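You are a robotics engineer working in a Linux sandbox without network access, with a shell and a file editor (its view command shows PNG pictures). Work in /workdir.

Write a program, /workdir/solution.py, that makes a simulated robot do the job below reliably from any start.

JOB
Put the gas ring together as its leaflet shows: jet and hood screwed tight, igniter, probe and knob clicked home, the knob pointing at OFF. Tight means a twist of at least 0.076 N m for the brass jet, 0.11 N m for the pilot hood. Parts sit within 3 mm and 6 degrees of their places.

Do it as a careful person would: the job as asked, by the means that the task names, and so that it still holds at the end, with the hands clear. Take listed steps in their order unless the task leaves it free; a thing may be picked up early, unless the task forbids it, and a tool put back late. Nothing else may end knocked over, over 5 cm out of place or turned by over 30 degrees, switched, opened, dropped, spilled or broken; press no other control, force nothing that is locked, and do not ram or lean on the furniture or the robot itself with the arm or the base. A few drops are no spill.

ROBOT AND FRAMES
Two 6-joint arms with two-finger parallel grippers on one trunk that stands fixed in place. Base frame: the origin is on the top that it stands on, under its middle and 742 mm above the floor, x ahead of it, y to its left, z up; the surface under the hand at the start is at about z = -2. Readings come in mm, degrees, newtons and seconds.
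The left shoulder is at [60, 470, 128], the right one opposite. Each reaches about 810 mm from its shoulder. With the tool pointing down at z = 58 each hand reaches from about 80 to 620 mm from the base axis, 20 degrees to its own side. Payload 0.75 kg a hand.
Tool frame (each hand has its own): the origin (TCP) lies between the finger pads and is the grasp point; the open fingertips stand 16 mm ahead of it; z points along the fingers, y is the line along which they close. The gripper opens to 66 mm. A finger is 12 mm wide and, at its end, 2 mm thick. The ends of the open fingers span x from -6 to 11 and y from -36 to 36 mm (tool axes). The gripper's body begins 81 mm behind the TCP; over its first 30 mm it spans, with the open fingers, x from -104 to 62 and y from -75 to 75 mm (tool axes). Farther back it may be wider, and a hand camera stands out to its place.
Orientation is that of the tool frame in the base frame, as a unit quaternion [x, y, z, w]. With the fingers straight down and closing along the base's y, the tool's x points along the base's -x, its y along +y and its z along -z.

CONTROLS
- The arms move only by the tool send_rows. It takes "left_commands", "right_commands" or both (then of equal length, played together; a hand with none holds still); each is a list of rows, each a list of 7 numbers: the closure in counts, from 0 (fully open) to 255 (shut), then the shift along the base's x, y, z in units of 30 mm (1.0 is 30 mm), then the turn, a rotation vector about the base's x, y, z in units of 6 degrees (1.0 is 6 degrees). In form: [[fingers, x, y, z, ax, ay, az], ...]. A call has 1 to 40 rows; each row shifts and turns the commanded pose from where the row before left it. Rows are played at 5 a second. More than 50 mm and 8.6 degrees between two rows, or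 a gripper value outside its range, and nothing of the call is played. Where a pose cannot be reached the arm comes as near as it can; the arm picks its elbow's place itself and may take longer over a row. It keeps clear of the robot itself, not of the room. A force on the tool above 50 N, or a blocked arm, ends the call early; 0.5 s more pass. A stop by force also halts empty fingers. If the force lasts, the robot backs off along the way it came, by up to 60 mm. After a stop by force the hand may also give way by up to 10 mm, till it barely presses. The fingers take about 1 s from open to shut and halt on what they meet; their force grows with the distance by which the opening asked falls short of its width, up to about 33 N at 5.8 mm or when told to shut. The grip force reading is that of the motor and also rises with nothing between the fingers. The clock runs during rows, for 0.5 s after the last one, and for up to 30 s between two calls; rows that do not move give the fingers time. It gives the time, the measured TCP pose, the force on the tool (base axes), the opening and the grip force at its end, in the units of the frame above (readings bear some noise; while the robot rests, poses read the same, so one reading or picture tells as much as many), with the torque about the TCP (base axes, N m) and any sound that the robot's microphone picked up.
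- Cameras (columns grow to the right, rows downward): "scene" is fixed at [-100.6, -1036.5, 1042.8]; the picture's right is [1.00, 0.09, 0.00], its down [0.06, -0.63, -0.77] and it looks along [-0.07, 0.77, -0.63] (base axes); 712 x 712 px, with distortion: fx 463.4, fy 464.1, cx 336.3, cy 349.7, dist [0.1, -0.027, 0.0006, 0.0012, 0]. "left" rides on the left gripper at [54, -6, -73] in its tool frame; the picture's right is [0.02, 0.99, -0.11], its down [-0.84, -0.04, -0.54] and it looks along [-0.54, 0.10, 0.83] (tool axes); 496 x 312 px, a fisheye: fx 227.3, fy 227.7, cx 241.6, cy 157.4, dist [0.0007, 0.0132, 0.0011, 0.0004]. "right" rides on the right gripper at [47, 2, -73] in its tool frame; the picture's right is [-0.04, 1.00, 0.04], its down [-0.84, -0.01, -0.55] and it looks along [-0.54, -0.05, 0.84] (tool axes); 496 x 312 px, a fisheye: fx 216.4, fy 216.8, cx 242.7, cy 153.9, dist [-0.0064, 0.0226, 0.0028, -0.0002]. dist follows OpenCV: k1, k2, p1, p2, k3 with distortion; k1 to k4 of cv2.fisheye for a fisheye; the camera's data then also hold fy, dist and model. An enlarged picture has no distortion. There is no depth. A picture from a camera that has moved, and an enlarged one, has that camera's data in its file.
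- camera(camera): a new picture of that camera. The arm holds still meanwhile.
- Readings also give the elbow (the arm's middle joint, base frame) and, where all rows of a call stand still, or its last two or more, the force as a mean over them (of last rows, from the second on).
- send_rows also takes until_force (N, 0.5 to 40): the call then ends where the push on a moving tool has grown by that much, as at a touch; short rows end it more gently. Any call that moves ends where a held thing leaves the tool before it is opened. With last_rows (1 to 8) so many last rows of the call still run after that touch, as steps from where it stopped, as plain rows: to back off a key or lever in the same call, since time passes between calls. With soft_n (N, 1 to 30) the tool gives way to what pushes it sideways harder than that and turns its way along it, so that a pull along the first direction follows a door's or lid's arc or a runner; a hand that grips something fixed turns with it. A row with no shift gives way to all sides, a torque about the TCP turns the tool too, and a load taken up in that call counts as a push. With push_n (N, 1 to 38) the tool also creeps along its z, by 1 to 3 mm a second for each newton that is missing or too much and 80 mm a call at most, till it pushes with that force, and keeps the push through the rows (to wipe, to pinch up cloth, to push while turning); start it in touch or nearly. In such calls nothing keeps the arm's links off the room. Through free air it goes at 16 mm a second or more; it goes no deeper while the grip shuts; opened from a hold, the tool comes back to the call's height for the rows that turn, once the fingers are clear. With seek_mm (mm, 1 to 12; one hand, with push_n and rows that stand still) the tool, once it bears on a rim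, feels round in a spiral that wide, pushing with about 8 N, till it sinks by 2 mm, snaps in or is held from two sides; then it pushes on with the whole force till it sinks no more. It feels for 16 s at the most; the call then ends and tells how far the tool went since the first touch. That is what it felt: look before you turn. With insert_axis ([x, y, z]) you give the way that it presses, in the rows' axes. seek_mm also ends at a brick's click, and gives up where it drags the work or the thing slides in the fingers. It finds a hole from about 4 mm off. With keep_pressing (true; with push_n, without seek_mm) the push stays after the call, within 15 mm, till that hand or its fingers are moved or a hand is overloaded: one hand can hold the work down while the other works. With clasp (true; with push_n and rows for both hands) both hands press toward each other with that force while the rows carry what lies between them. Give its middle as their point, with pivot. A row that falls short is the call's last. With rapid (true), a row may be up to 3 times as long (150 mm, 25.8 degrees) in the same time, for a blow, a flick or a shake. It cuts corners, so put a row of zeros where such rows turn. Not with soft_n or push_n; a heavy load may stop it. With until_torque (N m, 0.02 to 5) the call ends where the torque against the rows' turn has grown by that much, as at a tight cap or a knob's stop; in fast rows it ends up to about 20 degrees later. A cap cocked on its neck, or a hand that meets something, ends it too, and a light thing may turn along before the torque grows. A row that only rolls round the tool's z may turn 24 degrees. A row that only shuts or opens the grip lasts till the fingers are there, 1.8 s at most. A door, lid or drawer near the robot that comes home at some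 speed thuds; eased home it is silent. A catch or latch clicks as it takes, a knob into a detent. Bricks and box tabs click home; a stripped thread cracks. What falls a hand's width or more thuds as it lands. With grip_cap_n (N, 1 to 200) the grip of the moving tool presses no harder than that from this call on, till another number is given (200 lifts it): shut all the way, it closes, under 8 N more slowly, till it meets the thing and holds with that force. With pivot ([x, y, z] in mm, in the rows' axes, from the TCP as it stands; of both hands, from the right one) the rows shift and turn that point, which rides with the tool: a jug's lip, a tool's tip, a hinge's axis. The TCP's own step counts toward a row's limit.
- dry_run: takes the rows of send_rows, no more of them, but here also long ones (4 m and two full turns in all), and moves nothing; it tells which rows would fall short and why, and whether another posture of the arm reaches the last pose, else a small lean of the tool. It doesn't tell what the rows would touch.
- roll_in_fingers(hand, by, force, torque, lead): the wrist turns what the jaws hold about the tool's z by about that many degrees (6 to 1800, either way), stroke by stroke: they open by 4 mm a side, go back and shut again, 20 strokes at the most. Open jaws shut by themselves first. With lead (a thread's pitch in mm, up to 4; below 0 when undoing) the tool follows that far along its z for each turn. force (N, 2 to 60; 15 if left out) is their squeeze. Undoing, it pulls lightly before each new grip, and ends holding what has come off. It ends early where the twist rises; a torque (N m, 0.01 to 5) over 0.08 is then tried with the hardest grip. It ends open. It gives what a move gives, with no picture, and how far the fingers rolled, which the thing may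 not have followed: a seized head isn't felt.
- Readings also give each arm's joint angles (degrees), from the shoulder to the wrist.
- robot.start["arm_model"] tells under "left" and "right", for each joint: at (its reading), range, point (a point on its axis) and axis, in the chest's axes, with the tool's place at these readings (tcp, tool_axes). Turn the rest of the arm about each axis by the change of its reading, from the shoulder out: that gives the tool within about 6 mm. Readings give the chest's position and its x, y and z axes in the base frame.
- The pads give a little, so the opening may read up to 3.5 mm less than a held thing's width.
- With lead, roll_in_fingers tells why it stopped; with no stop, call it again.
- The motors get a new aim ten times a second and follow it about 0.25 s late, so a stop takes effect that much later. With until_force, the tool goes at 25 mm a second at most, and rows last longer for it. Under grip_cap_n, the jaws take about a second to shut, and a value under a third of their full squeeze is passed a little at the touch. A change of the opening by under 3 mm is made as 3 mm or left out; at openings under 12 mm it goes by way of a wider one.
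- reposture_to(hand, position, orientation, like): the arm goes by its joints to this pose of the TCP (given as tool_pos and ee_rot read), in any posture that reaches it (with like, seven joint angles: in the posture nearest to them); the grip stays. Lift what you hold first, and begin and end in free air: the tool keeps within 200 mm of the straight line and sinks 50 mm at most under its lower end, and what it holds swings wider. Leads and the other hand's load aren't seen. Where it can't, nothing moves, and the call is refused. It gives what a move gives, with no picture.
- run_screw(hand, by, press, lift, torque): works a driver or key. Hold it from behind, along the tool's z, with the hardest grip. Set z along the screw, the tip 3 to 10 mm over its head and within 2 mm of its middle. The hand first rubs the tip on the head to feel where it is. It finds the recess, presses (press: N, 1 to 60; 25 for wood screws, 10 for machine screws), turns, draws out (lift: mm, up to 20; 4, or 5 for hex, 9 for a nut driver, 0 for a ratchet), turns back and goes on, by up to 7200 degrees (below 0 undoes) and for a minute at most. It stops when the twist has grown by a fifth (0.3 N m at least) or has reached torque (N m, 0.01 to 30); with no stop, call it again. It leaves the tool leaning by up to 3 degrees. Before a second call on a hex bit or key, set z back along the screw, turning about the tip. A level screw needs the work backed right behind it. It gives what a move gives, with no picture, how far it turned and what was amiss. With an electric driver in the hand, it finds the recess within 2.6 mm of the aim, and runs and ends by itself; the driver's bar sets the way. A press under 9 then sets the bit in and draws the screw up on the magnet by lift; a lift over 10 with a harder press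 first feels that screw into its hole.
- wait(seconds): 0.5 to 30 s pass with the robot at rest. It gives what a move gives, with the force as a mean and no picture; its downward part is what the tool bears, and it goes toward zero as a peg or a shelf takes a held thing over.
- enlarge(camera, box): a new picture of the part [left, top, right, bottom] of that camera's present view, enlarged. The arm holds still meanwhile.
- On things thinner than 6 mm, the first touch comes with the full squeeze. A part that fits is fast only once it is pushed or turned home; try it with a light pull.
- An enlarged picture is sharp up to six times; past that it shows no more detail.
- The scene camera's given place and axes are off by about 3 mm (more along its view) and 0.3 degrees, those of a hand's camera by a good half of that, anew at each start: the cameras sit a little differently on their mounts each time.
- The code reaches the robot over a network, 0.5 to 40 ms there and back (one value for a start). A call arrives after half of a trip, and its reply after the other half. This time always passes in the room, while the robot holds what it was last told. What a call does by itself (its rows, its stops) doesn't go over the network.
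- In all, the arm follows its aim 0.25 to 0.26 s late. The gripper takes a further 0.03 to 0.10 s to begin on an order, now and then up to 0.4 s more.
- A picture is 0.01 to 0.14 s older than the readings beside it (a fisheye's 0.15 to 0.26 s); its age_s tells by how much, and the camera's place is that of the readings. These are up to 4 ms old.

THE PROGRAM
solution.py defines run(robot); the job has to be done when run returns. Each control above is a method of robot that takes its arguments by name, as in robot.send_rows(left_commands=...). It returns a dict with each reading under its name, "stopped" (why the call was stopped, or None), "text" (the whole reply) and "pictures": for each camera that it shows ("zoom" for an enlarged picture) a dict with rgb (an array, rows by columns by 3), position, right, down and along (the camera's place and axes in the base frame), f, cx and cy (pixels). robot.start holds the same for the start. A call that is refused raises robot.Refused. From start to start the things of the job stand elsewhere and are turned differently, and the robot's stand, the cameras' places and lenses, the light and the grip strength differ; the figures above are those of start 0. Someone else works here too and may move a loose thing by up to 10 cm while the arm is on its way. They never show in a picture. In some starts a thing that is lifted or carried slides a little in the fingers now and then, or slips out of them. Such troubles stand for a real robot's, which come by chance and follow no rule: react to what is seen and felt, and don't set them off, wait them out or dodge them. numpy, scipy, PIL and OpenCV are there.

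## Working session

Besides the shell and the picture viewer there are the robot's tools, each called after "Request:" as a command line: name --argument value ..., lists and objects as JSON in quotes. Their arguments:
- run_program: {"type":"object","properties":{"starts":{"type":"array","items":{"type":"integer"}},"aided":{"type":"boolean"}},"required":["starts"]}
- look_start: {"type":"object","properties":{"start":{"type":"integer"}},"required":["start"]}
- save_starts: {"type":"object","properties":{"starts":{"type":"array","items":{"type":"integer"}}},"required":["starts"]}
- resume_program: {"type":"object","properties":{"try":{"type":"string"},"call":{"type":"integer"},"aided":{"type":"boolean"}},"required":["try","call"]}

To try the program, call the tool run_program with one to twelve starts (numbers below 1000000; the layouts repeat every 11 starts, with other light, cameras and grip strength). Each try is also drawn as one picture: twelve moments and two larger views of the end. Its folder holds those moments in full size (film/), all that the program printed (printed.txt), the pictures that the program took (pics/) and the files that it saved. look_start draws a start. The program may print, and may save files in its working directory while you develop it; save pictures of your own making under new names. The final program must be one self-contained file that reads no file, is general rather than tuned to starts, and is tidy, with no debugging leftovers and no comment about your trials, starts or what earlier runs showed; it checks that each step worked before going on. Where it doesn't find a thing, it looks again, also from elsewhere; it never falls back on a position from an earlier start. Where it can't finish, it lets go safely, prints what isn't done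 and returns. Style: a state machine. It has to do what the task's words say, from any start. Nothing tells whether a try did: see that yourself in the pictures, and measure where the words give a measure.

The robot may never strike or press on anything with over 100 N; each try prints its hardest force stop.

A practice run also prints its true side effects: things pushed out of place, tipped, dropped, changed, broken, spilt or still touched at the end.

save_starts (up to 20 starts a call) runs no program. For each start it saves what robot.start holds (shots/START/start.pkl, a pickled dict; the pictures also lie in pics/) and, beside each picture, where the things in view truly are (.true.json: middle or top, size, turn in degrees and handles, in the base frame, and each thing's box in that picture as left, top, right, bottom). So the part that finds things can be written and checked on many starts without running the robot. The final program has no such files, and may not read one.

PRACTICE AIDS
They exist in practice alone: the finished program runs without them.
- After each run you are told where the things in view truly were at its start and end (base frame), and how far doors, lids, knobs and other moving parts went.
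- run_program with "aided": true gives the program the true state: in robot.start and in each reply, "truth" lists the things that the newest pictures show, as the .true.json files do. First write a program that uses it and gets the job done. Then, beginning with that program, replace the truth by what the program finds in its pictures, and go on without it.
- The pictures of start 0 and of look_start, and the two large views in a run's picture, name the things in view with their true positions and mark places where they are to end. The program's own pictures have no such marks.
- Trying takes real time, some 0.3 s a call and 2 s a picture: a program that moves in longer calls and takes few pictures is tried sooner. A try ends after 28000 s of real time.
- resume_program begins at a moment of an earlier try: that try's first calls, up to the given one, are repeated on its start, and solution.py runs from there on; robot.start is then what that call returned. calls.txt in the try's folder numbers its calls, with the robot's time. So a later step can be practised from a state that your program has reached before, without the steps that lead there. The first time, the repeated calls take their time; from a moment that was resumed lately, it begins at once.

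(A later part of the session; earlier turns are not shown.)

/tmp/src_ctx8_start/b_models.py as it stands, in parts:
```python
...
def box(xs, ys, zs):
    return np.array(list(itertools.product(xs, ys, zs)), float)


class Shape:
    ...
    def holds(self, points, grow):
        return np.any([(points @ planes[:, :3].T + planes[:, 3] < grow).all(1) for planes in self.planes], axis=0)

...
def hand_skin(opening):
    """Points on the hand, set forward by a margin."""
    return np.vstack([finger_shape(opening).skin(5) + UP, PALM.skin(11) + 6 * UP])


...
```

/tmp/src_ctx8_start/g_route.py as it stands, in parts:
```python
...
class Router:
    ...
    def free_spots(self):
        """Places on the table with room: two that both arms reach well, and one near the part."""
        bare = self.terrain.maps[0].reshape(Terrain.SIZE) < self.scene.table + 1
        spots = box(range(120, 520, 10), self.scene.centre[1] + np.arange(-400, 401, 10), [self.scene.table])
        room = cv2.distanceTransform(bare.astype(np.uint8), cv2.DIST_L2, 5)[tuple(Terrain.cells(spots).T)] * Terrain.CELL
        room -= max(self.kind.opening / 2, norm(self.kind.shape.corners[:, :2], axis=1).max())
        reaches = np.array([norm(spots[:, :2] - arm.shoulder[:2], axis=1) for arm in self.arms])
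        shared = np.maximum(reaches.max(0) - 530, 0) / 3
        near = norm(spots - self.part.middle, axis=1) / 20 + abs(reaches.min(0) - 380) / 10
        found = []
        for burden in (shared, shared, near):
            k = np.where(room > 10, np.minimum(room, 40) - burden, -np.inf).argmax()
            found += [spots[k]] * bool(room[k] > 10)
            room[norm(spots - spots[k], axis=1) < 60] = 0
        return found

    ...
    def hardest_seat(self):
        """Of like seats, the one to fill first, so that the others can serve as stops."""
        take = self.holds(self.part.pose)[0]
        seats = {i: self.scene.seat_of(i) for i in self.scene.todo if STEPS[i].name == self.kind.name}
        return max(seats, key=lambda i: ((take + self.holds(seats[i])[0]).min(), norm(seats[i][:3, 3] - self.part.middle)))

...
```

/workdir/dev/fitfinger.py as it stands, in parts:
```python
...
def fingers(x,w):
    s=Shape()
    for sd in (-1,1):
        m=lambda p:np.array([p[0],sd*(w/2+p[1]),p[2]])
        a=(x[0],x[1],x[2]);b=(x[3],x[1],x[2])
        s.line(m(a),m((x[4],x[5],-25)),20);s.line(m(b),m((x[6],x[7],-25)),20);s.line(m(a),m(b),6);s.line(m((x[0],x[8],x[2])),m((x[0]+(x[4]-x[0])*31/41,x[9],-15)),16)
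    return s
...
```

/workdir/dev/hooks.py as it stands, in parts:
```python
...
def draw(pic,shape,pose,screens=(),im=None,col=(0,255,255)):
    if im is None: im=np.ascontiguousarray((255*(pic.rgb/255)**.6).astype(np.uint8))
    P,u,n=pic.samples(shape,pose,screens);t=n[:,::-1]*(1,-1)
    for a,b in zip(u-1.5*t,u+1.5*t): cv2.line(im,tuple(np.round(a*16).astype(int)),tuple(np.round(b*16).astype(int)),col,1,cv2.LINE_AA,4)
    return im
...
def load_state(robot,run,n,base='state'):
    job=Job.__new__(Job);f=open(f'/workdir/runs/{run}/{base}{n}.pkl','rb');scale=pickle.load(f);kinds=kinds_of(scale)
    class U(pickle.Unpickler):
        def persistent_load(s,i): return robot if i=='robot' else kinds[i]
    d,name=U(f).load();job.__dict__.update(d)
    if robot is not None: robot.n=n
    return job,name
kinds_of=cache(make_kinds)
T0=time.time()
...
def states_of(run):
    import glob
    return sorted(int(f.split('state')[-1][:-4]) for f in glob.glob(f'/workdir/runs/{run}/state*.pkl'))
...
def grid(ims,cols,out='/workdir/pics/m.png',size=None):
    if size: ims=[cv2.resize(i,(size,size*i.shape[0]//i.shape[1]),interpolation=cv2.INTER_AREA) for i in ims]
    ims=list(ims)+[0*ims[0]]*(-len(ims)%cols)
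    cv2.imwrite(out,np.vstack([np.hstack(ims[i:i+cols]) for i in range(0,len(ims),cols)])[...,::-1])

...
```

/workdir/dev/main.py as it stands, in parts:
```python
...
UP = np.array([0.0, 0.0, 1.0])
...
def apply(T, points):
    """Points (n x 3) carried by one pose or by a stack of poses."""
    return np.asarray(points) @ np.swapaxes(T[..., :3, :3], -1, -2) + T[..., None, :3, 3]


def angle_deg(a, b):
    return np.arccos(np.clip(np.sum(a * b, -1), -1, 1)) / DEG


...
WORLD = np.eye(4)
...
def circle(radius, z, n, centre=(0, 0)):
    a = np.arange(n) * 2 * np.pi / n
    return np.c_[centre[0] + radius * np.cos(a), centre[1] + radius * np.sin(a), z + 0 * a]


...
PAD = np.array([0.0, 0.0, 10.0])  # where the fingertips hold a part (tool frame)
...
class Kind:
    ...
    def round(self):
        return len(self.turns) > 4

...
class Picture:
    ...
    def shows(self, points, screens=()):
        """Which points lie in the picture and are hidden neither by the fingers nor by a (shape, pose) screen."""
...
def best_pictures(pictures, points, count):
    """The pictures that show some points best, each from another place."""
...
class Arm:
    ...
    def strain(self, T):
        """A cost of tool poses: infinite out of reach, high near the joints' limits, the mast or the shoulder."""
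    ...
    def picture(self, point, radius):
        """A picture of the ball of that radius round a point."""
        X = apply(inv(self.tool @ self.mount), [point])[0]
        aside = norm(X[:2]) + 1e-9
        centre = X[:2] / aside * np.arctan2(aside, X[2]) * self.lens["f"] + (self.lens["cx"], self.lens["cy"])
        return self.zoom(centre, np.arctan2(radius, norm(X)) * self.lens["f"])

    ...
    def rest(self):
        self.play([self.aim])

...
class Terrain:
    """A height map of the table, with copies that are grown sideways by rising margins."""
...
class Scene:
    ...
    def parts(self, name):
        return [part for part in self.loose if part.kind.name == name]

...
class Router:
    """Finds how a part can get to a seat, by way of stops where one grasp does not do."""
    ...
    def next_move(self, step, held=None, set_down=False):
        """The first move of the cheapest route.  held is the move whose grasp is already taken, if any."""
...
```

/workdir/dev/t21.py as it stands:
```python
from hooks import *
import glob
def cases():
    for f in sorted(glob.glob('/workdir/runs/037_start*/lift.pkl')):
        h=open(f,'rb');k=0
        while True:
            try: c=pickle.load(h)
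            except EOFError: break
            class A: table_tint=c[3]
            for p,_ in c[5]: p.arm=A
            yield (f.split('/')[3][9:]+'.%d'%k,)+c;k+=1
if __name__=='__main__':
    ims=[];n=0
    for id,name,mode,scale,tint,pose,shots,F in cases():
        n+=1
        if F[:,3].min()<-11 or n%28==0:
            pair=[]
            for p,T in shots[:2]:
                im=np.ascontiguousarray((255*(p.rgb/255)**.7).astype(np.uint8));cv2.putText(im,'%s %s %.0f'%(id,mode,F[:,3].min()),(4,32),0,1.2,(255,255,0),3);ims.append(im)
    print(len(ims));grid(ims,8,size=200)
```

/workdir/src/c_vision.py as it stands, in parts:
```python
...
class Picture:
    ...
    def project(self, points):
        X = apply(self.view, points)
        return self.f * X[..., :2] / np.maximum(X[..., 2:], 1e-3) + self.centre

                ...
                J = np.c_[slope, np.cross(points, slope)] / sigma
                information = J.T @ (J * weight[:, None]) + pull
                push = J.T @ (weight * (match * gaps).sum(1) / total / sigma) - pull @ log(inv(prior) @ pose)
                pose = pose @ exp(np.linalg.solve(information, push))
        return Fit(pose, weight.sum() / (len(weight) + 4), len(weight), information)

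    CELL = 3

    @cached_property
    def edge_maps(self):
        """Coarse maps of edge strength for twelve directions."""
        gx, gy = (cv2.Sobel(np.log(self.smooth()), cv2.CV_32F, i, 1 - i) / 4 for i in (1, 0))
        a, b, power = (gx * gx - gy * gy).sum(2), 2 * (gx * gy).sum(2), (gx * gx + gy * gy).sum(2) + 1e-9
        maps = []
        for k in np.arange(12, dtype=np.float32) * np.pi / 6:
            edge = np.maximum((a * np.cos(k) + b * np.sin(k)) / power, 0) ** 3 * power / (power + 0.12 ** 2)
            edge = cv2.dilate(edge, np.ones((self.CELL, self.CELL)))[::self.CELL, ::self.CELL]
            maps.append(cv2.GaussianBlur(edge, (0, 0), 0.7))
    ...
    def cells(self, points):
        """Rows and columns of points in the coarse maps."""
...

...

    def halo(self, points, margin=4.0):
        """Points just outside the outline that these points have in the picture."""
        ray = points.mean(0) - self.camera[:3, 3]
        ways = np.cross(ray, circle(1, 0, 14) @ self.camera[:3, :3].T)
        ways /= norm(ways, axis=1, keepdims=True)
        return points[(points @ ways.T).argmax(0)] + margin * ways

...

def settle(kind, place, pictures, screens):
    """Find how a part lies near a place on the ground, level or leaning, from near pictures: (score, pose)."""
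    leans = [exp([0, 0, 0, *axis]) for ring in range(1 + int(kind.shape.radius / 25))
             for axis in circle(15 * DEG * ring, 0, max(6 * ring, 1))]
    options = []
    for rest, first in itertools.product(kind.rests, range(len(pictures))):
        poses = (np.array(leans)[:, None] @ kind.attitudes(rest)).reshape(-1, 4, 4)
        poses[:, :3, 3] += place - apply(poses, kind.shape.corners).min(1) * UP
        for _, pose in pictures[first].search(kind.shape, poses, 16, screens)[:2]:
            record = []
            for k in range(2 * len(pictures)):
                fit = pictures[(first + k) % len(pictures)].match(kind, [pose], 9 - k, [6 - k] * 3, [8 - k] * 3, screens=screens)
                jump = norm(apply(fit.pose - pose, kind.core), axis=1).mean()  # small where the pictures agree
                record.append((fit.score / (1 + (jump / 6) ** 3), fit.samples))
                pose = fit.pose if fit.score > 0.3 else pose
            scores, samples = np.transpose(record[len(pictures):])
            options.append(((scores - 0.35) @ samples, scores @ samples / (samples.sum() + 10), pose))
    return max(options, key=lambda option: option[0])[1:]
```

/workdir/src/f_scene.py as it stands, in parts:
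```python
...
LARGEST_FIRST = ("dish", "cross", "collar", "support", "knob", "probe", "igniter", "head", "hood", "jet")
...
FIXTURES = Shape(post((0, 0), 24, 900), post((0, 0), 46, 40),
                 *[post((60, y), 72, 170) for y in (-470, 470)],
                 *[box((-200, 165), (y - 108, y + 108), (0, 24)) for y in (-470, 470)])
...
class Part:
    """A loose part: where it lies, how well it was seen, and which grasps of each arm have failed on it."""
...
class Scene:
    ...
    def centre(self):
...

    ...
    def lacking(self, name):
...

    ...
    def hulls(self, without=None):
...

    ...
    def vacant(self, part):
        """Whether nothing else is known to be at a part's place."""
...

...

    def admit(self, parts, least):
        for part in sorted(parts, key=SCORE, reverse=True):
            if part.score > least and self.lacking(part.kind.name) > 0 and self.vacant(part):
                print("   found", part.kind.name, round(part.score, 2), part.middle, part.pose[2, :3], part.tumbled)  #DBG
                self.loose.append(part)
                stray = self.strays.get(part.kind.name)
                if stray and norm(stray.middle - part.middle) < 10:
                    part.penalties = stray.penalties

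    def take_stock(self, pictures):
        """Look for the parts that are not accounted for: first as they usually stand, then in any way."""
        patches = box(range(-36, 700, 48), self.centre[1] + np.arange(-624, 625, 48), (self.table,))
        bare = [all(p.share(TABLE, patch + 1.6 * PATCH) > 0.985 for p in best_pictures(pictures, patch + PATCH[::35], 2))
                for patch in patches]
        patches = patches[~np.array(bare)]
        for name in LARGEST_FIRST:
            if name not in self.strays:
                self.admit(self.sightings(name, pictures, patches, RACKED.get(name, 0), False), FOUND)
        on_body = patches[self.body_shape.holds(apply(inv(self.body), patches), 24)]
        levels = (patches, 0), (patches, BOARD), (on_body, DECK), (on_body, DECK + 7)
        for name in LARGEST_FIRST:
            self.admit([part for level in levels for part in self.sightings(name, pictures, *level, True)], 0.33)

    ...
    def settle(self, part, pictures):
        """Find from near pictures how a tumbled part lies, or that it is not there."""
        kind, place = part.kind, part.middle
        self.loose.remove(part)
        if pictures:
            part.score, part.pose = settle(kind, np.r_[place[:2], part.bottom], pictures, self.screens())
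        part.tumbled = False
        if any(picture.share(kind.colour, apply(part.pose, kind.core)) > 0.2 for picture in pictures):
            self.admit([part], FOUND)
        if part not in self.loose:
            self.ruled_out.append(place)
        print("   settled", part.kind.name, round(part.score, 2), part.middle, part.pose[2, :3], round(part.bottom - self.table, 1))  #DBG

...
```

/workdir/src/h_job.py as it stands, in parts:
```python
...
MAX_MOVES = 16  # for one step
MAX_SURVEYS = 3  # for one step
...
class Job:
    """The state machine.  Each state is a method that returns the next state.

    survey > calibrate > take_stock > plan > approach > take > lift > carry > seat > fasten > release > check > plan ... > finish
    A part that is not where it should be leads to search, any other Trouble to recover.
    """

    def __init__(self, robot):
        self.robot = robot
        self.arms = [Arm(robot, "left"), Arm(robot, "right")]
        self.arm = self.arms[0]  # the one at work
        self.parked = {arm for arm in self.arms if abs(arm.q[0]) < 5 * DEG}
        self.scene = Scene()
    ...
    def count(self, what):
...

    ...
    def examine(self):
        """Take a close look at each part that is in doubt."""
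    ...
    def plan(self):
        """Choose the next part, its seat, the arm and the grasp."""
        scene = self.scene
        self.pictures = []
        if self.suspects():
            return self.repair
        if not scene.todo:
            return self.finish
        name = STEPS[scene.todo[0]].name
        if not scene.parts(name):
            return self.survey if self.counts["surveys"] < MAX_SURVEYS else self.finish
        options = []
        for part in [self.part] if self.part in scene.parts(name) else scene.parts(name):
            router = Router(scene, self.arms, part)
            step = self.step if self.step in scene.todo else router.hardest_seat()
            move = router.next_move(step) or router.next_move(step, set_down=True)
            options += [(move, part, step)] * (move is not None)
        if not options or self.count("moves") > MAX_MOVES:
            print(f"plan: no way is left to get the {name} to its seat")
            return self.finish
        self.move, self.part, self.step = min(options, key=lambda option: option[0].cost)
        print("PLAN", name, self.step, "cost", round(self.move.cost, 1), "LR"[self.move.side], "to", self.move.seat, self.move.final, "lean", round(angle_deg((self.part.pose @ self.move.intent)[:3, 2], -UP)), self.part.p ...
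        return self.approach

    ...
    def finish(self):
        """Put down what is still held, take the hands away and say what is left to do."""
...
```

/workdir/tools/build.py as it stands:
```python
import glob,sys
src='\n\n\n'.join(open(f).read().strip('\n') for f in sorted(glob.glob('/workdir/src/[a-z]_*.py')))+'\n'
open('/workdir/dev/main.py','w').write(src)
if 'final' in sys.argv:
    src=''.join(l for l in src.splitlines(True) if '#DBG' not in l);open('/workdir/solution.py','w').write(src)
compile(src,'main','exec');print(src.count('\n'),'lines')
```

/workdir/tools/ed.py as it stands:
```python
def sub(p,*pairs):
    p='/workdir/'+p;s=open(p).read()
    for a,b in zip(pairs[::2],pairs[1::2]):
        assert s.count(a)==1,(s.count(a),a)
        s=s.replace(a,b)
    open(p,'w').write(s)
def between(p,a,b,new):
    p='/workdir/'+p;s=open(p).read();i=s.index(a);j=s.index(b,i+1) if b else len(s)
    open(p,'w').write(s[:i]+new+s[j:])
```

```bash
cd /workdir && cat > /tmp/e3.py <<'E'
import sys;sys.path.insert(0,'/workdir/tools')
from ed import *
between('src/c_vision.py','    @cached_property\n    def clear(self):','    def halo(',
'''    def beside(self, hulls):
        """A coarse map of where neither one of these solids nor the picture's border is."""
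        mask = np.zeros(self.tints.shape[:2], np.uint8)
        mask[1:-1, 1:-1] = 1
        for hull in hulls:
            corners = np.clip(self.project(hull) / self.CELL, -9000, 9000)
            if apply(self.view, hull)[:, 2].min() > 0:
                cv2.fillConvexPoly(mask, cv2.convexHull(corners.astype(np.int32)), 0)
        return mask > 0

    @cached_property
    def clear(self):
        return self.beside([apply(self.tool, hull[:12]) for hull in self.fingers.hulls])

    def coloured(self, colour, cells=...):
        tints = self.tints[cells] - self.arm.table_tint
        return ((tints > colour[0]) & (tints < colour[1])).all(-1) & self.clear[cells]

    def share(self, colour, points):
        """How many of the points (..., n, 3) have that colour."""
        return self.coloured(colour, self.cells(points)).mean(-1)

''')
sub('src/c_vision.py',
'''def settle(kind, place, pictures, screens):
    """Find how a part lies near a place on the ground, level or leaning, from near pictures: (score, pose)."""
''','''def hunt(kind, pictures, places, known):
    """Find by its colour alone a large part that lies in any way at one of many places: (score, pose).

    A swarm of poses is narrowed down to the one that covers most of that colour beside the known solids.
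    """
    maps = [(2 * ndimage.binary_dilation(p.coloured(kind.colour)).astype(np.int8) - 1) * (p.clear & p.beside(known)) for p in pictures]

    def evidence(points):
        votes = np.array([chart[picture.cells(points)] for chart, picture in zip(maps, pictures)])
        return votes.sum(0) / (abs(votes).sum(0) + 1)

    rng = np.random.default_rng(0)
    points = np.vstack([rng.dirichlet([0.15] * len(hull), 16) @ hull for hull in kind.shape.hulls])
    centres = rng.choice(places[np.argsort(evidence(places))[-1500:]], 12000)
    turns = Rotation.random(len(centres), rng)
    for step in 14 * 0.8 ** np.arange(12):
        poses = np.tile(WORLD, (len(centres), 1, 1))
        poses[:, :3, :3], poses[:, :3, 3] = turns.as_matrix(), centres - turns.apply(points.mean(0))
        scores = evidence(apply(poses, points)).mean(1)
        best = np.argsort(scores)[-100:].repeat(30)
        centres = rng.normal(centres[best], step / 2)
        turns = Rotation.from_rotvec(rng.normal(0, step / 25, centres.shape)) * turns[best]
    return scores.max(), poses[scores.argmax()]


def settle(kind, guess, pictures, screens):
    """Find from near pictures how a part lies at about the place of a guess, level or leaning: (score, pose)."""
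    place = np.r_[apply(guess, [kind.shape.middle])[0, :2], apply(guess, kind.shape.corners)[:, 2].min()]
    rests = kind.rests + [guess] * all(rest[2, :3] @ guess[2, :3] < 0.95 for rest in kind.rests)
''',
'itertools.product(kind.rests, range(len(pictures)))','itertools.product(rests, range(len(pictures)))')
sub('src/f_scene.py',
'settle(kind, np.r_[place[:2], part.bottom], pictures,','settle(kind, part.pose, pictures,',
'''    def admit(self''','''    def fallen_support(self, pictures):
        """What may be a support that has fallen; that seldom lies flat, but leans on the rack or the burner."""
        kind, terrain = self.kinds["support"], Terrain(self.chart, FIXTURES.hulls)
        places = np.mgrid[-60:700:6, -620:620:6, 4:120:6].reshape(3, -1).T + (0, self.centre[1], 0)
        free = terrain.maps[3].reshape(Terrain.SIZE)[tuple(Terrain.cells(places).T)] < 2 * BOARD
        for place in self.ruled_out:
            free &= norm((places - place)[:, :2], axis=1) > 45
        wide = [picture for picture in pictures if picture.f < 1.5 * min(other.f for other in pictures)]
        score, pose = hunt(kind, wide, places[free] + self.table * UP, self.hulls()[1:-len(self.holders) or None])
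        return Part(kind, pose, score, True)

    def admit(self''',
'''        for name in LARGEST_FIRST:
            self.admit([part for level''','''        for name in LARGEST_FIRST:
            if name == "support" and self.lacking(name) > 0:
                self.admit([self.fallen_support(pictures)], 0.15)
            else:
                self.admit([part for level''')
E
python3 /tmp/e3.py; grep -n "hulls" src/*.py | grep -v "self.hulls\b" | cut -c1-170
```

```text
src/b_models.py:19:    def __init__(self, *hulls):
src/b_models.py:135:    s.hulls.append(np.vstack([rectangle(11.96, 11.96, 13.13), rectangle(10.82, 10.82, 14.78)]))
src/b_models.py:149:    s.hulls.append(np.vstack([rim + 4.49 * UP, box((-98, 163.3), (-97.9, 97.9), (-4.5, -DECK))]))
src/b_models.py:197:        s.hulls.append(np.vstack(apply(rz([a, a + 20]), section)))
src/b_models.py:206:        s.hulls.append(apply(T, box((16, 28), (-6, 6), (6, 16.3))))
src/b_models.py:225:    s.hulls.append(np.vstack(faces))
src/b_models.py:337:        core = np.vstack([0.4 * hull.mean(0) + 0.6 * hull for hull in self.shape.hulls if np.ptp(hull[:, 0]) > 8 * scale])
src/c_vision.py:130:    def beside(self, hulls):
src/c_vision.py:134:        for hull in hulls:
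src/c_vision.py:142:        return self.beside([apply(self.tool, hull[:12]) for hull in self.fingers.hulls])
src/c_vision.py:330:    points = np.vstack([rng.dirichlet([0.15] * len(hull), 16) @ hull for hull in kind.shape.hulls])
src/e_plan.py:18:    def __init__(self, chart, hulls, ground=-np.inf):
src/e_plan.py:19:        heights = np.maximum(chart, self.paint(hulls), dtype=np.float32)
src/e_plan.py:32:    def paint(cls, hulls):
src/e_plan.py:34:        for hull in sorted(hulls, key=lambda corners: corners[:, 2].max()):
src/f_scene.py:154:    def hulls(self, without=None):
src/f_scene.py:155:        return [apply(pose, hull) for shape, pose in self.screens(without) for hull in shape.hulls]
src/f_scene.py:159:            return Terrain(self.chart, FIXTURES.hulls)
src/f_scene.py:181:        kind, terrain = self.kinds["support"], Terrain(self.chart, FIXTURES.hulls)
src/h_job.py:182:        stout = Shape(*[(hull[:, None] + box(*[(-2, 2)] * 3)).reshape(-1, 3) for hull in kind.shape.hulls])
src/h_job.py:573:        for T in varied(arm, viewpoints(arm, scene.centre, (300, 360), Terrain(Terrain.uncharted() + 40, FIXTURES.hulls)), 3):
```

```bash
cd /workdir && cat > /tmp/e4.py <<'E'
import sys;sys.path.insert(0,'/workdir/tools')
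from ed import *
sub('src/f_scene.py',
'''        score, pose = hunt(kind, wide, places[free] + self.table * UP, self.hulls()[1:-len(self.holders) or None])
''','''        known = [hull for hull in self.hulls() if np.ptp(hull[:, 0]) < 150]  # all but the body's bright box
        score, pose = hunt(kind, wide, places[free] + self.table * UP, known + FIXTURES.hulls)
''')
E
python3 /tmp/e4.py; python3 tools/build.py; cat > dev/t25.py <<'E'
from hooks import *
ims=[]
a=sys.argv[1:]
while a:
    run=a.pop(0)
    while a and a[0].isdigit():
        n=int(a.pop(0));job,_=load_state(None,run,n,'stock');sc=job.scene;sc.ruled_out=[];t=time.time()
        part=sc.fallen_support(job.pictures)
        print(run,n,len(job.pictures),round(part.score,2),part.middle,part.pose[2,:3],round(part.bottom-sc.table,1),sc.vacant(part),round(time.time()-t))
        for p in best_pictures(job.pictures,apply(part.pose,part.kind.shape.corners),2): ims.append(draw(p,part.kind.shape,part.pose))
        del job,sc
grid(ims,6,size=260)
E
cd dev && python3 t25.py 036_start1015 2386 2612 036_start1019 1937 2259 2479 2934
```

```text
2225 lines
036_start1015 2386 15 0.75 [333.1  -77.74 -17.2 ] [-0.53  0.22  0.82] -65.2 True 0
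036_start1015 2612 158 0.92 [ 598.41 -458.59   49.82] [ 0.28  0.51 -0.81] 7.9 True 3
036_start1019 1937 15 0.75 [ 446.04 -115.73    1.85] [-0.77 -0.46  0.44] -38.5 True 0
036_start1019 2259 15 0.75 [ 303.8  -141.78  -15.44] [-0.55  0.2   0.81] -64.5 True 0
036_start1019 2479 154 0.89 [ 304.01 -133.65    9.93] [ 0.61 -0.46  0.65] -8.7 True 2
036_start1019 2934 64 0.88 [ 294.31 -138.53   -6.7 ] [-0.65  0.17  0.74] -56.1 True 1
```

View /workdir/pics/m.png

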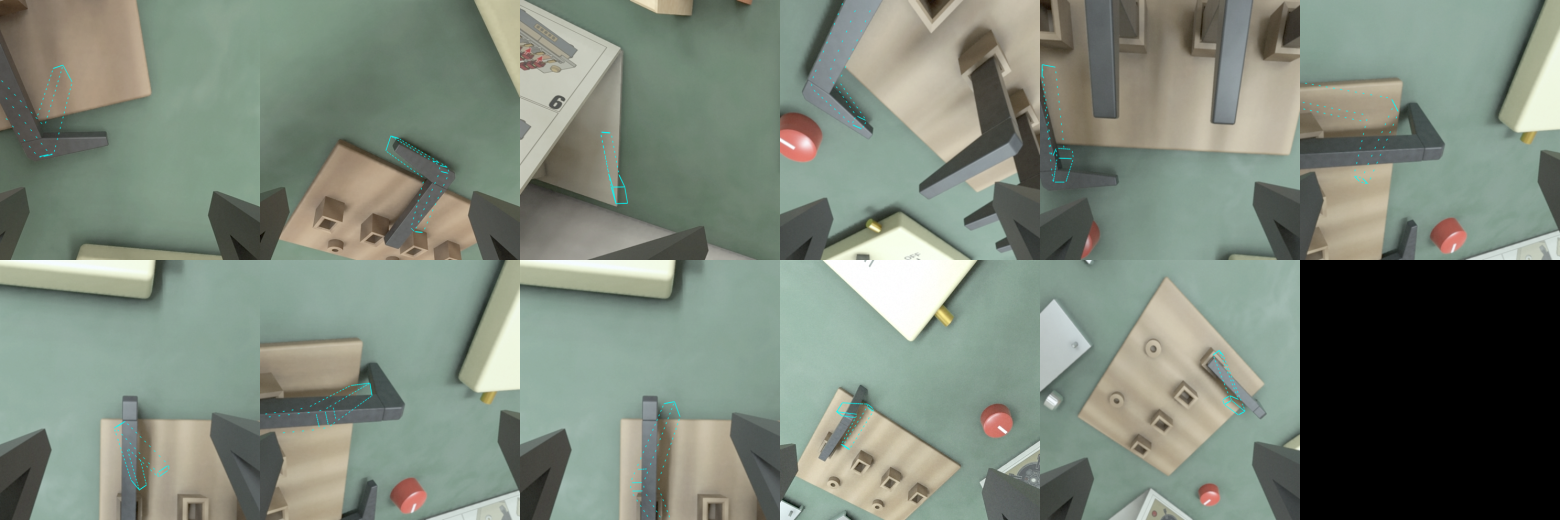

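```bash
cd /workdir && sed -n '/^def grey/,/^class/p' src/b_models.py; cd dev; cat > t26.py <<'E'
from t21 import *
import collections
D=collections.defaultdict(lambda:([],[]))
rng=np.random.default_rng(0)
for id,name,mode,scale,tint,pose,shots,F in cases():
    if name!='support' or F[:,3].min()<-10: continue
    kind=kinds_of(round(scale,2))[name];p,T=shots[1];T0=shots[0][1]
    a=apply(T,box((-2,2),(-2,0,2),range(8,85,3)));a=a[p.shows(a)]
    b=apply(T0,box(range(-20,30,4),(-20,-16,16,20),(0,)));b=b[p.shows(b,[(kind.shape,T)])];b=p.tints[p.cells(b)]-tint
    D[id[:2]][0].append(p.tints[p.cells(a)]-tint);D[id[:2]][1].append(b[b[:,0]>.12])
for k,(a,b) in D.items():
    print(k,*np.percentile(np.vstack(a),[5,95],axis=0).T,'wood',*np.percentile(np.vstack(b),[5,95],axis=0).T)
E
python3 t26.py
```

```text
def grey(darkest, brightest):
    return (0.06, -0.16, darkest), (0.45, 0.4, brightest)


class Kind:
27 [0.23 0.33] [-0.07  0.01] [-1.67 -1.36] wood [0.36 0.43] [-0.2 -0.1] [-0.93 -0.11]
31 [0.29 0.38] [0.14 0.21] [-1.3  -1.04] wood [0.44 0.48] [-0.04  0.03] [-0.42  0.04]
32 [0.2  0.31] [-0.1   0.04] [-1.29 -0.88] wood [0.36 0.42] [-0.17 -0.09] [-0.57  0.06]
33 [0.22 0.38] [-0.04  0.08] [-1.74 -1.17] wood [0.38 0.45] [-0.04  0.03] [-0.7   0.34]
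34 [0.23 0.38] [-0.02  0.15] [-1.02 -0.44] wood [0.39 0.44] [-0.06 -0.01] [-0.52  0.15]
35 [0.23 0.32] [-0.03  0.06] [-1.29 -0.93] wood [0.36 0.42] [-0.15 -0.08] [-0.47  0.16]
38 [0.22 0.33] [0.09 0.14] [-1.56 -1.2 ] wood [0.4  0.47] [-0.08  0.01] [-0.67 -0.2 ]
39 [0.24 0.37] [0.03 0.15] [-1.19 -0.81] wood [0.39 0.45] [-0.06  0.  ] [-0.32  0.04]
```

```bash
cd /workdir && cat > /tmp/e5.py <<'E'
import sys;sys.path.insert(0,'/workdir/tools')
from ed import *
between('src/c_vision.py','def hunt(','def settle(',
'''def hunt(kind, pictures, places, known):
    """Find by its colour alone a large dark part that lies in any way at one of many places: (score, pose).

    A swarm of poses is narrowed down to the one that best fills a patch of that colour beside the known solids.
    """
    charts = []
    for picture in pictures:
        wooden = (picture.tints - picture.arm.table_tint) @ (1, -1, 0) > 0.37
        dark = ndimage.binary_dilation(picture.coloured(kind.colour) & ~wooden)
        charts.append((2 * dark.astype(np.int8) - 1) * (picture.clear & picture.beside(known)))

    def evidence(points):
        votes = np.array([chart[picture.cells(points)] for chart, picture in zip(charts, pictures)])
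        return np.where(points[..., 2] > places[:, 2].min() - 8, votes.sum(0) / (abs(votes).sum(0) + 1), -1)

    rng = np.random.default_rng(0)
    inside = np.vstack([rng.dirichlet([0.1] * len(hull), 24) @ hull for hull in kind.shape.hulls])
    outside = (inside[::4, None] + box((-14, 14), (-12, 12), (-14, 14))).reshape(-1, 3)
    centres = rng.choice(places[np.argsort(evidence(places))[-3000:]], 40000)
    turns = Rotation.random(len(centres), rng)
    for step in 14 * 0.85 ** np.arange(16):
        poses = np.tile(WORLD, (len(centres), 1, 1))
        poses[:, :3, :3], poses[:, :3, 3] = turns.as_matrix(), centres - turns.apply(inside.mean(0))
        scores = evidence(apply(poses, inside)).mean(1) - np.maximum(evidence(apply(poses, outside)), 0).mean(1)
        best = np.argsort(scores)[-200:].repeat(20)
        centres = rng.normal(centres[best], step / 2)
        turns = Rotation.from_rotvec(rng.normal(0, step / 25, centres.shape)) * turns[best]
    return scores.max(), poses[scores.argmax()]


''')
E
python3 /tmp/e5.py; python3 tools/build.py; cd dev && python3 t25.py 036_start1015 2386 2612 036_start1019 1937 2259 2479 2934
```

```text
2230 lines
036_start1015 2386 15 0.64 [319.73 -75.97  12.66] [ 0.06 -0.91 -0.42] -7.3 True 2
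036_start1015 2612 158 0.77 [319.22 -78.06  14.96] [ 0.08 -0.88 -0.46] -7.4 True 20
036_start1019 1937 15 0.65 [ 438.53 -107.08   -0.68] [-0.02 -1.    0.  ] -2.0 True 2
036_start1019 2259 15 0.65 [ 291.   -132.78   15.28] [0.99 0.02 0.13] -4.4 True 2
036_start1019 2479 154 0.78 [ 291.92 -136.93   13.47] [0.99 0.05 0.13] -6.3 True 18
036_start1019 2934 64 0.71 [ 294.85 -136.11   12.83] [0.97 0.1  0.22] -4.0 True 9
```

View /workdir/pics/m.png

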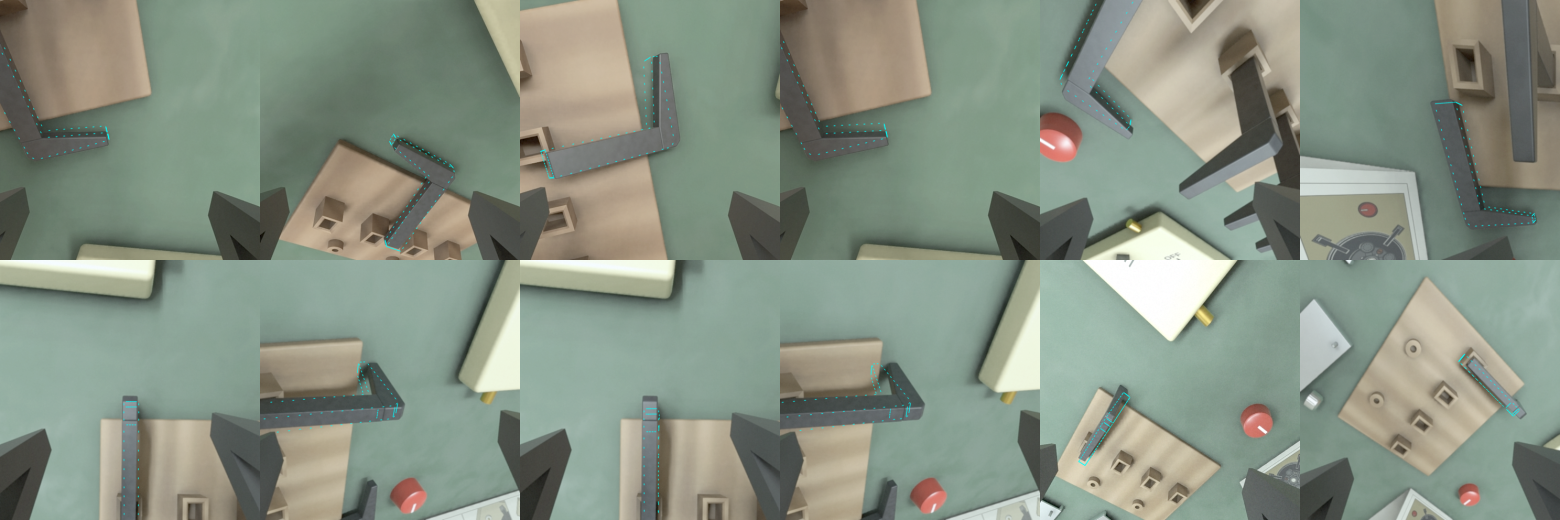

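```bash
cd /workdir && sed -n '66,128p' src/e_plan.py; grep -n "^> plan 18" runs/036_start1019/log.txt; cd dev; cat > t27.py <<'E'
from hooks import *
job,_=load_state(None,'036_start1019',1867,'stock');pics=job.pictures
n=[n for n in states_of('036_start1019') if 1867<n<1895];print(n)
job,st=load_state(None,'036_start1019',n[0]);sc=job.scene;part=sc.parts('hood')[0];print(st,part.middle,part.bottom-sc.table)
t=sc.terrain(part);c=Terrain.cells(part.middle);m=t.maps[0].reshape(Terrain.SIZE)[c[0]-60:c[0]+60,c[1]-60:c[1]+60]-sc.table
im=cv2.applyColorMap(np.clip(m*3,0,255).astype(np.uint8),cv2.COLORMAP_JET)[::-1,::-1,::-1].copy();cv2.circle(im,(60,60),5,(255,255,255))
ims=[cv2.resize(im,(400,400),interpolation=0)]+[p.rgb for p in best_pictures(pics,apply(part.pose,part.kind.shape.corners),3)]
grid(ims,4,size=400)
E
python3 t27.py
```

```text
        """A cost for each cloud of points: 0 with ample room, infinite in collision."""
        index = self.cells(points) @ (self.SIZE[1], 1)
        touched = sum((points[..., 2] < heights[index]).any(-1) for heights in self.maps)
        return np.array([0, 0.4, 1.5, 3, 6, np.inf])[touched]


def hold_costs(arm, tools, opening, lift, terrain):
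    """What it costs to take or leave a part at each of these tool poses."""
    lean = angle_deg(tools[..., :3, 2], -UP)
    glance = angle_deg((tools @ arm.mount)[..., :3, 2], -UP)
    cost = arm.strain(tools) + arm.strain(tools @ shift(z=-STAND_OFF)) / 2 + arm.strain(shift(z=lift) @ tools) / 2
    cost += np.where(lean > 56, np.inf, lean / 25 + (lean / 35) ** 2) + np.maximum(glance - 40, 0) / 15
    able = np.isfinite(cost)
    cost[able] += terrain.crowding(apply(tools[able], hand_skin(opening)))
    return cost


def raised(arm, T, height, reach):
    """Joint angles for the tool pose lifted to that height, and drawn in till the wrist is within reach."""
    if height <= T[2, 3] and reach == REACH:
        return arm.joints(T)
    T = shift(z=height - T[2, 3]) @ T
    wrist = T[:3, 3] - HAND * T[:3, 2] - arm.shoulder
    excess = max(0, 1 - np.sqrt(max(reach ** 2 - wrist[2] ** 2, 200 ** 2)) / norm(wrist[:2]))
    return np.clip(arm.joints(shift(*-excess * wrist[:2]) @ T), LOWER_LIMITS - 5 * DEG, UPPER_LIMITS + 2 * DEG)


def between(a, b, n):
    """Joint angles from a to b in about n steps, the first and the last half as long."""
    return a + np.r_[(np.arange(n) + 0.5) / n, 1][:, None] * (b - a)


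def find_path(arm, goal, terrain, load):
    """Joint angles that take the hand, and the points load (tool frame), up and over to above a pose."""
    skin = np.vstack([hand_skin(20)[::2], hand_skin(66)[::2], load])
    low = max(arm.tool[2, 3], goal[2, 3])
    options = []
    for reach, height in itertools.product((REACH, 420), np.arange(low, max(low, 290) + 1, 15)):
        vias = [raised(arm, T, height, r) for T, r in ((arm.tool, REACH), (arm.tool, reach), (goal, reach), (goal, REACH))]
        path, cost = list(arm.line(arm.tool, arm.tool_at(vias[0]), 25)), 0
        for a, b in zip(vias, vias[1:]):
            if (a != b).any():
                n = int(max(norm((arm.tool_at(b) - arm.tool_at(a))[:3, 3]) / 38, abs(b - a).max() / (8 * DEG))) + 1
                path += list(between(a, b, n))
                cost = max(cost, terrain.crowding(apply(arm.tool_at(between(a, b, 3 * n)), skin) - 11 * UP).max())
        options.append((cost, -height, path))
        if cost < 1:
            break
    return min(options, key=lambda option: option[:2])[2]


def viewpoints(arm, point, distances, terrain):
    """Tool poses, clear of everything, from which the camera sees a point over its fingers."""
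    cameras = np.array([shift(*point) @ rz(heading) @ ry(180 - slant) @ rz(roll) @ shift(z=-distance) @ rx(-12)
                        for heading in range(0, 360, 45) for slant in (12, 30, 46)
                        for roll in range(0, 360, 45) for distance in distances])
    tools = cameras @ inv(arm.mount)
    tools = tools[(arm.strain(tools) < 0.6) & (angle_deg(tools[:, :3, 2], -UP) < 48)]
    return tools[terrain.crowding(apply(tools, hand_skin(66)[::3]) - 25 * UP) == 0]


def varied(arm, tools, count):
    """Some of these tool poses whose joint angles differ widely, in the order of the wrist's roll."""
680:> plan 1889 2144.4 3250
684:> plan 1889 2144.4 3250
[1889]
approach [ 452.3  -294.28    8.86] 1.3132176641942732
```

View /workdir/pics/m.png

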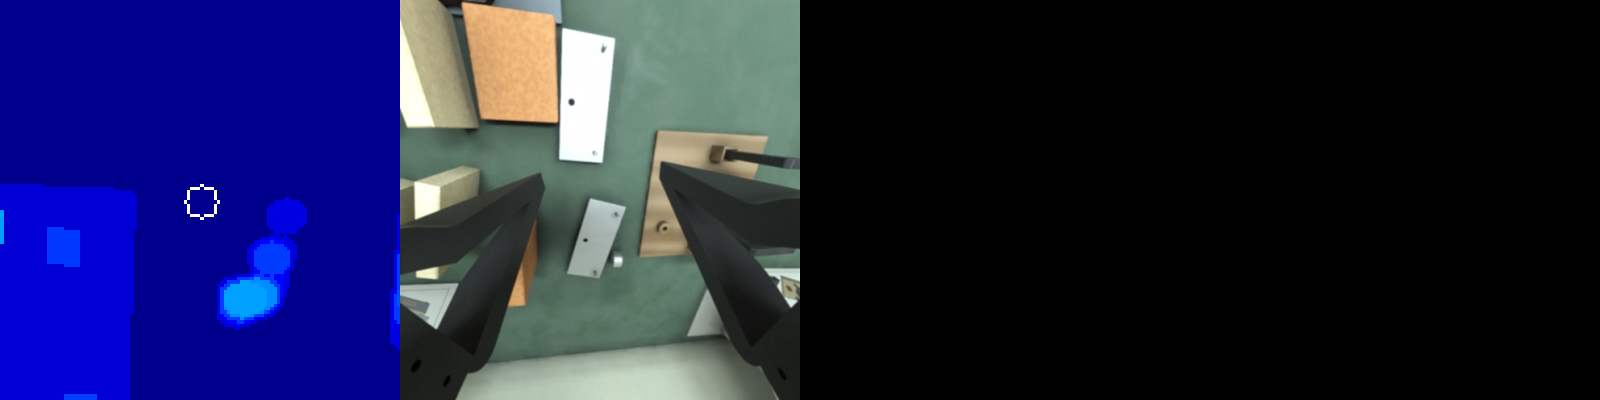

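```bash
cd /workdir && sed -n '/^def tip_drop/,/^def support_grasps/p' src/b_models.py | grep -v '^$'; cd dev; cat > t27.py <<'E'
from hooks import *
job,st=load_state(None,'036_start1019',1889);sc=job.scene;sc.skipped=set();part=sc.parts('hood')[0];print(part.pose)
r=Router(sc,job.arms,part);k=part.kind
print(r.holds(part.pose)[0]);print(r.next_move(10))
tools=part.pose@k.turns[:,None]@k.grasps;arm=job.arms[1];lean=angle_deg(tools[...,:3,2],-UP);i=lean.argmin(0);T=tools[i,np.arange(len(i))]
print(lean.min(0),arm.strain(T),apply(T,hand_skin(38))[...,2].min(1)-part.bottom,sep='\n')
E
python3 t27.py
```

```text
def tip_drop(tilt):
    """How high the pads must be for the fingertips to clear the surface."""
    return 2 + np.max(apply(ry(tilt), FINGER[:4] - PAD)[:, 2])
def lying_grasps(z, heading, width, depth, cost=4):
    """Grasps of a part that lies on its side; a corner of the fingertips goes that far past its axis."""
    grasps = []
    for tilt in (-140, -130, -90, -50, -40, 40, 50, 90, 130, 140):
        grasp, side = pinch((0, 0, z), 0, tilt), -np.sign(tilt)
        excess = np.max(side * apply(grasp, FINGER[:4])[:, 0]) - depth
        grasps.append((rz(heading) @ shift(-side * max(excess, 0)) @ grasp, width, cost))
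    return grasps
def round_grasps(width, height, least=0.0, headings=(0,)):
    """Grasps across a low part, from above, from below and from the side: (pose, width, cost)."""
    grasps = []
    for heading, tilt in itertools.product(headings, TILTS):
        z = max(least, tip_drop(tilt))
        grasps.append((pinch((0, 0, z), heading, tilt), width, 0))
        grasps.append((pinch((0, 0, height - z), heading, tilt + 180), width, 1))
    return grasps + [grasp for heading in headings for grasp in lying_grasps(0.7 * height, heading, width, width / 2 - 2)]
def pin_grasps():
    upright = [(pinch((0, 0, z), 0, tilt), 11.6, cost) for tilt in TILTS for z, cost in ((22, 0), (30, 0.5))]
    return upright + [grasp for z in (11, 19, 27, 34) for grasp in lying_grasps(z, 0, 11.6, 4.4, 4 + abs(z - 25) / 4)]
def support_grasps():
[[  -1.     -0.      0.07  451.78]
 [   0.07   -0.01    1.   -301.37]
 [   0.      1.      0.01    8.8 ]
 [   0.      0.      0.      1.  ]]
[[  inf   inf   inf   inf   inf   inf   inf   inf   inf   inf   inf   inf   inf   inf   inf   inf   inf   inf   inf   inf   inf   inf   inf   inf   inf   inf   inf   inf   inf   inf   inf   inf]
 [  inf   inf   inf   inf   inf   inf   inf   inf   inf   inf   inf   inf   inf   inf   inf   inf   inf   inf   inf   inf   inf   inf 12.    7.59  2.02   inf   inf   inf   inf  2.02   inf   inf]]
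None
[39.53 40.47 49.53 50.47 59.53 60.47 69.53 70.47 79.53 80.47 89.53 90.47 79.53 80.47 69.53 70.47 59.53 60.47 49.53 50.47 39.53 40.47 50.47 40.47  0.47 39.53 49.53 49.53 39.53  0.47 40.47 50.47]
[0.   0.   0.   0.   0.36 0.   2.24 0.    inf 0.    inf 0.    inf 0.   2.11 0.   0.3  0.   0.   0.   0.   0.   0.   0.   0.   0.   0.   0.   0.   0.   0.   0.  ]
[  2.28   2.15 -15.99 -18.53 -41.56 -43.96 -65.52 -67.72 -87.15 -89.06 -89.62 -69.37 -45.76 -47.02 -31.75 -33.16 -16.43 -17.95  -1.45  -1.85  -0.94  -1.06   1.54   1.69   4.37   2.24 -16.02   1.88
   1.75   4.41   2.24 -18.45]
```

```bash
cd /workdir && cat > /tmp/e6.py <<'E'
import sys;sys.path.insert(0,'/workdir/tools')
from ed import *
sub('src/g_route.py',
'''        bare = self.terrain.maps[0].reshape(Terrain.SIZE) < self.scene.table + 1
        spots = box(range(120, 520, 10), self.scene.centre[1] + np.arange(-400, 401, 10), [self.scene.table])
''','''        heights = self.terrain.maps[0].reshape(Terrain.SIZE)
        bare = heights < self.scene.table + 3
        spots = box(range(120, 520, 10), self.scene.centre[1] + np.arange(-400, 401, 10), [max(self.scene.table, heights.min())])
''')
sub('src/h_job.py',
'''        if not scene.parts(name):
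            return self.survey if self.counts["surveys"] < MAX_SURVEYS else self.finish
''','',
'''        if not options or self.count("moves") > MAX_MOVES:
''','''        if not options and self.counts["surveys"] < MAX_SURVEYS:
            return self.survey
        if not options or self.count("moves") > MAX_MOVES:
''',
'''    survey > calibrate > take_stock > plan > approach > take > lift > carry > seat > fasten > release > check > plan ... > finish
    A part''','''    First survey > calibrate > take_stock > examine.  Then, for each step of the leaflet,
    plan > approach > take > lift > carry > seat > fasten > release > check, and at last finish.
    Where one grasp does not do, carry leads to set_down, and release back to plan.
    A part''')
E
python3 /tmp/e6.py; python3 tools/build.py; cd dev; python3 t27.py | grep Move | cut -c1-100
cat > t28.py <<'E'
from hooks import *
for run,n in (('036_start1015',2386),('036_start1019',2259)):
    job,_=load_state(None,run,n,'stock');sc=job.scene;sc.ruled_out=[];sc.skipped=set();part=sc.fallen_support(job.pictures);sc.loose.append(part);t=time.time()
    sc.settle(part,best_pictures(job.pictures,apply(part.pose,part.kind.shape.corners),3));print(time.time()-t)
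    r=Router(sc,job.arms,part);m=r.next_move(r.hardest_seat());print(m and (m.cost,m.side,m.seat,m.final,m.target,apply(m.intent,[PAD])),time.time()-t)
E
python3 t28.py
```

```text
2233 lines
Move(cost=np.float64(29.33317618005367), side=np.int64(1), style=np.int64(29), intent=array([[-0.  ,
   found support 0.69 [320.88 -77.02  13.47] [ 0.01 -0.94 -0.33] False
   settled support 0.69 [320.88 -77.02  13.47] [ 0.01 -0.94 -0.33] -1.2
23.335697412490845
(np.float64(29.35067649884609), np.int64(1), None, False, array([[  0.71,   0.  ,   0.71, 113.43],
       [ -0.71,   0.  ,   0.71, -96.34],
       [  0.  ,  -1.  ,   0.  ,  -0.07],
       [  0.  ,   0.  ,   0.  ,   1.  ]]), array([[-0.  , -2.77, 47.12]])) 23.76012086868286
   found support 0.68 [ 289.35 -128.23   16.5 ] [ 0.98 -0.    0.19] False
   settled support 0.68 [ 289.35 -128.23   16.5 ] [ 0.98 -0.    0.19] -0.2
25.21811556816101
(np.float64(18.685505731071277), np.int64(1), 11, False, array([[  0.63,   0.77,   0.  , 288.81],
       [ -0.77,   0.63,   0.  ,  97.63],
       [  0.  ,   0.  ,   1.  ,  28.82],
       [  0.  ,   0.  ,   0.  ,   1.  ]]), array([[ 0.  ,  0.  , 49.46]])) 25.713329076766968
```

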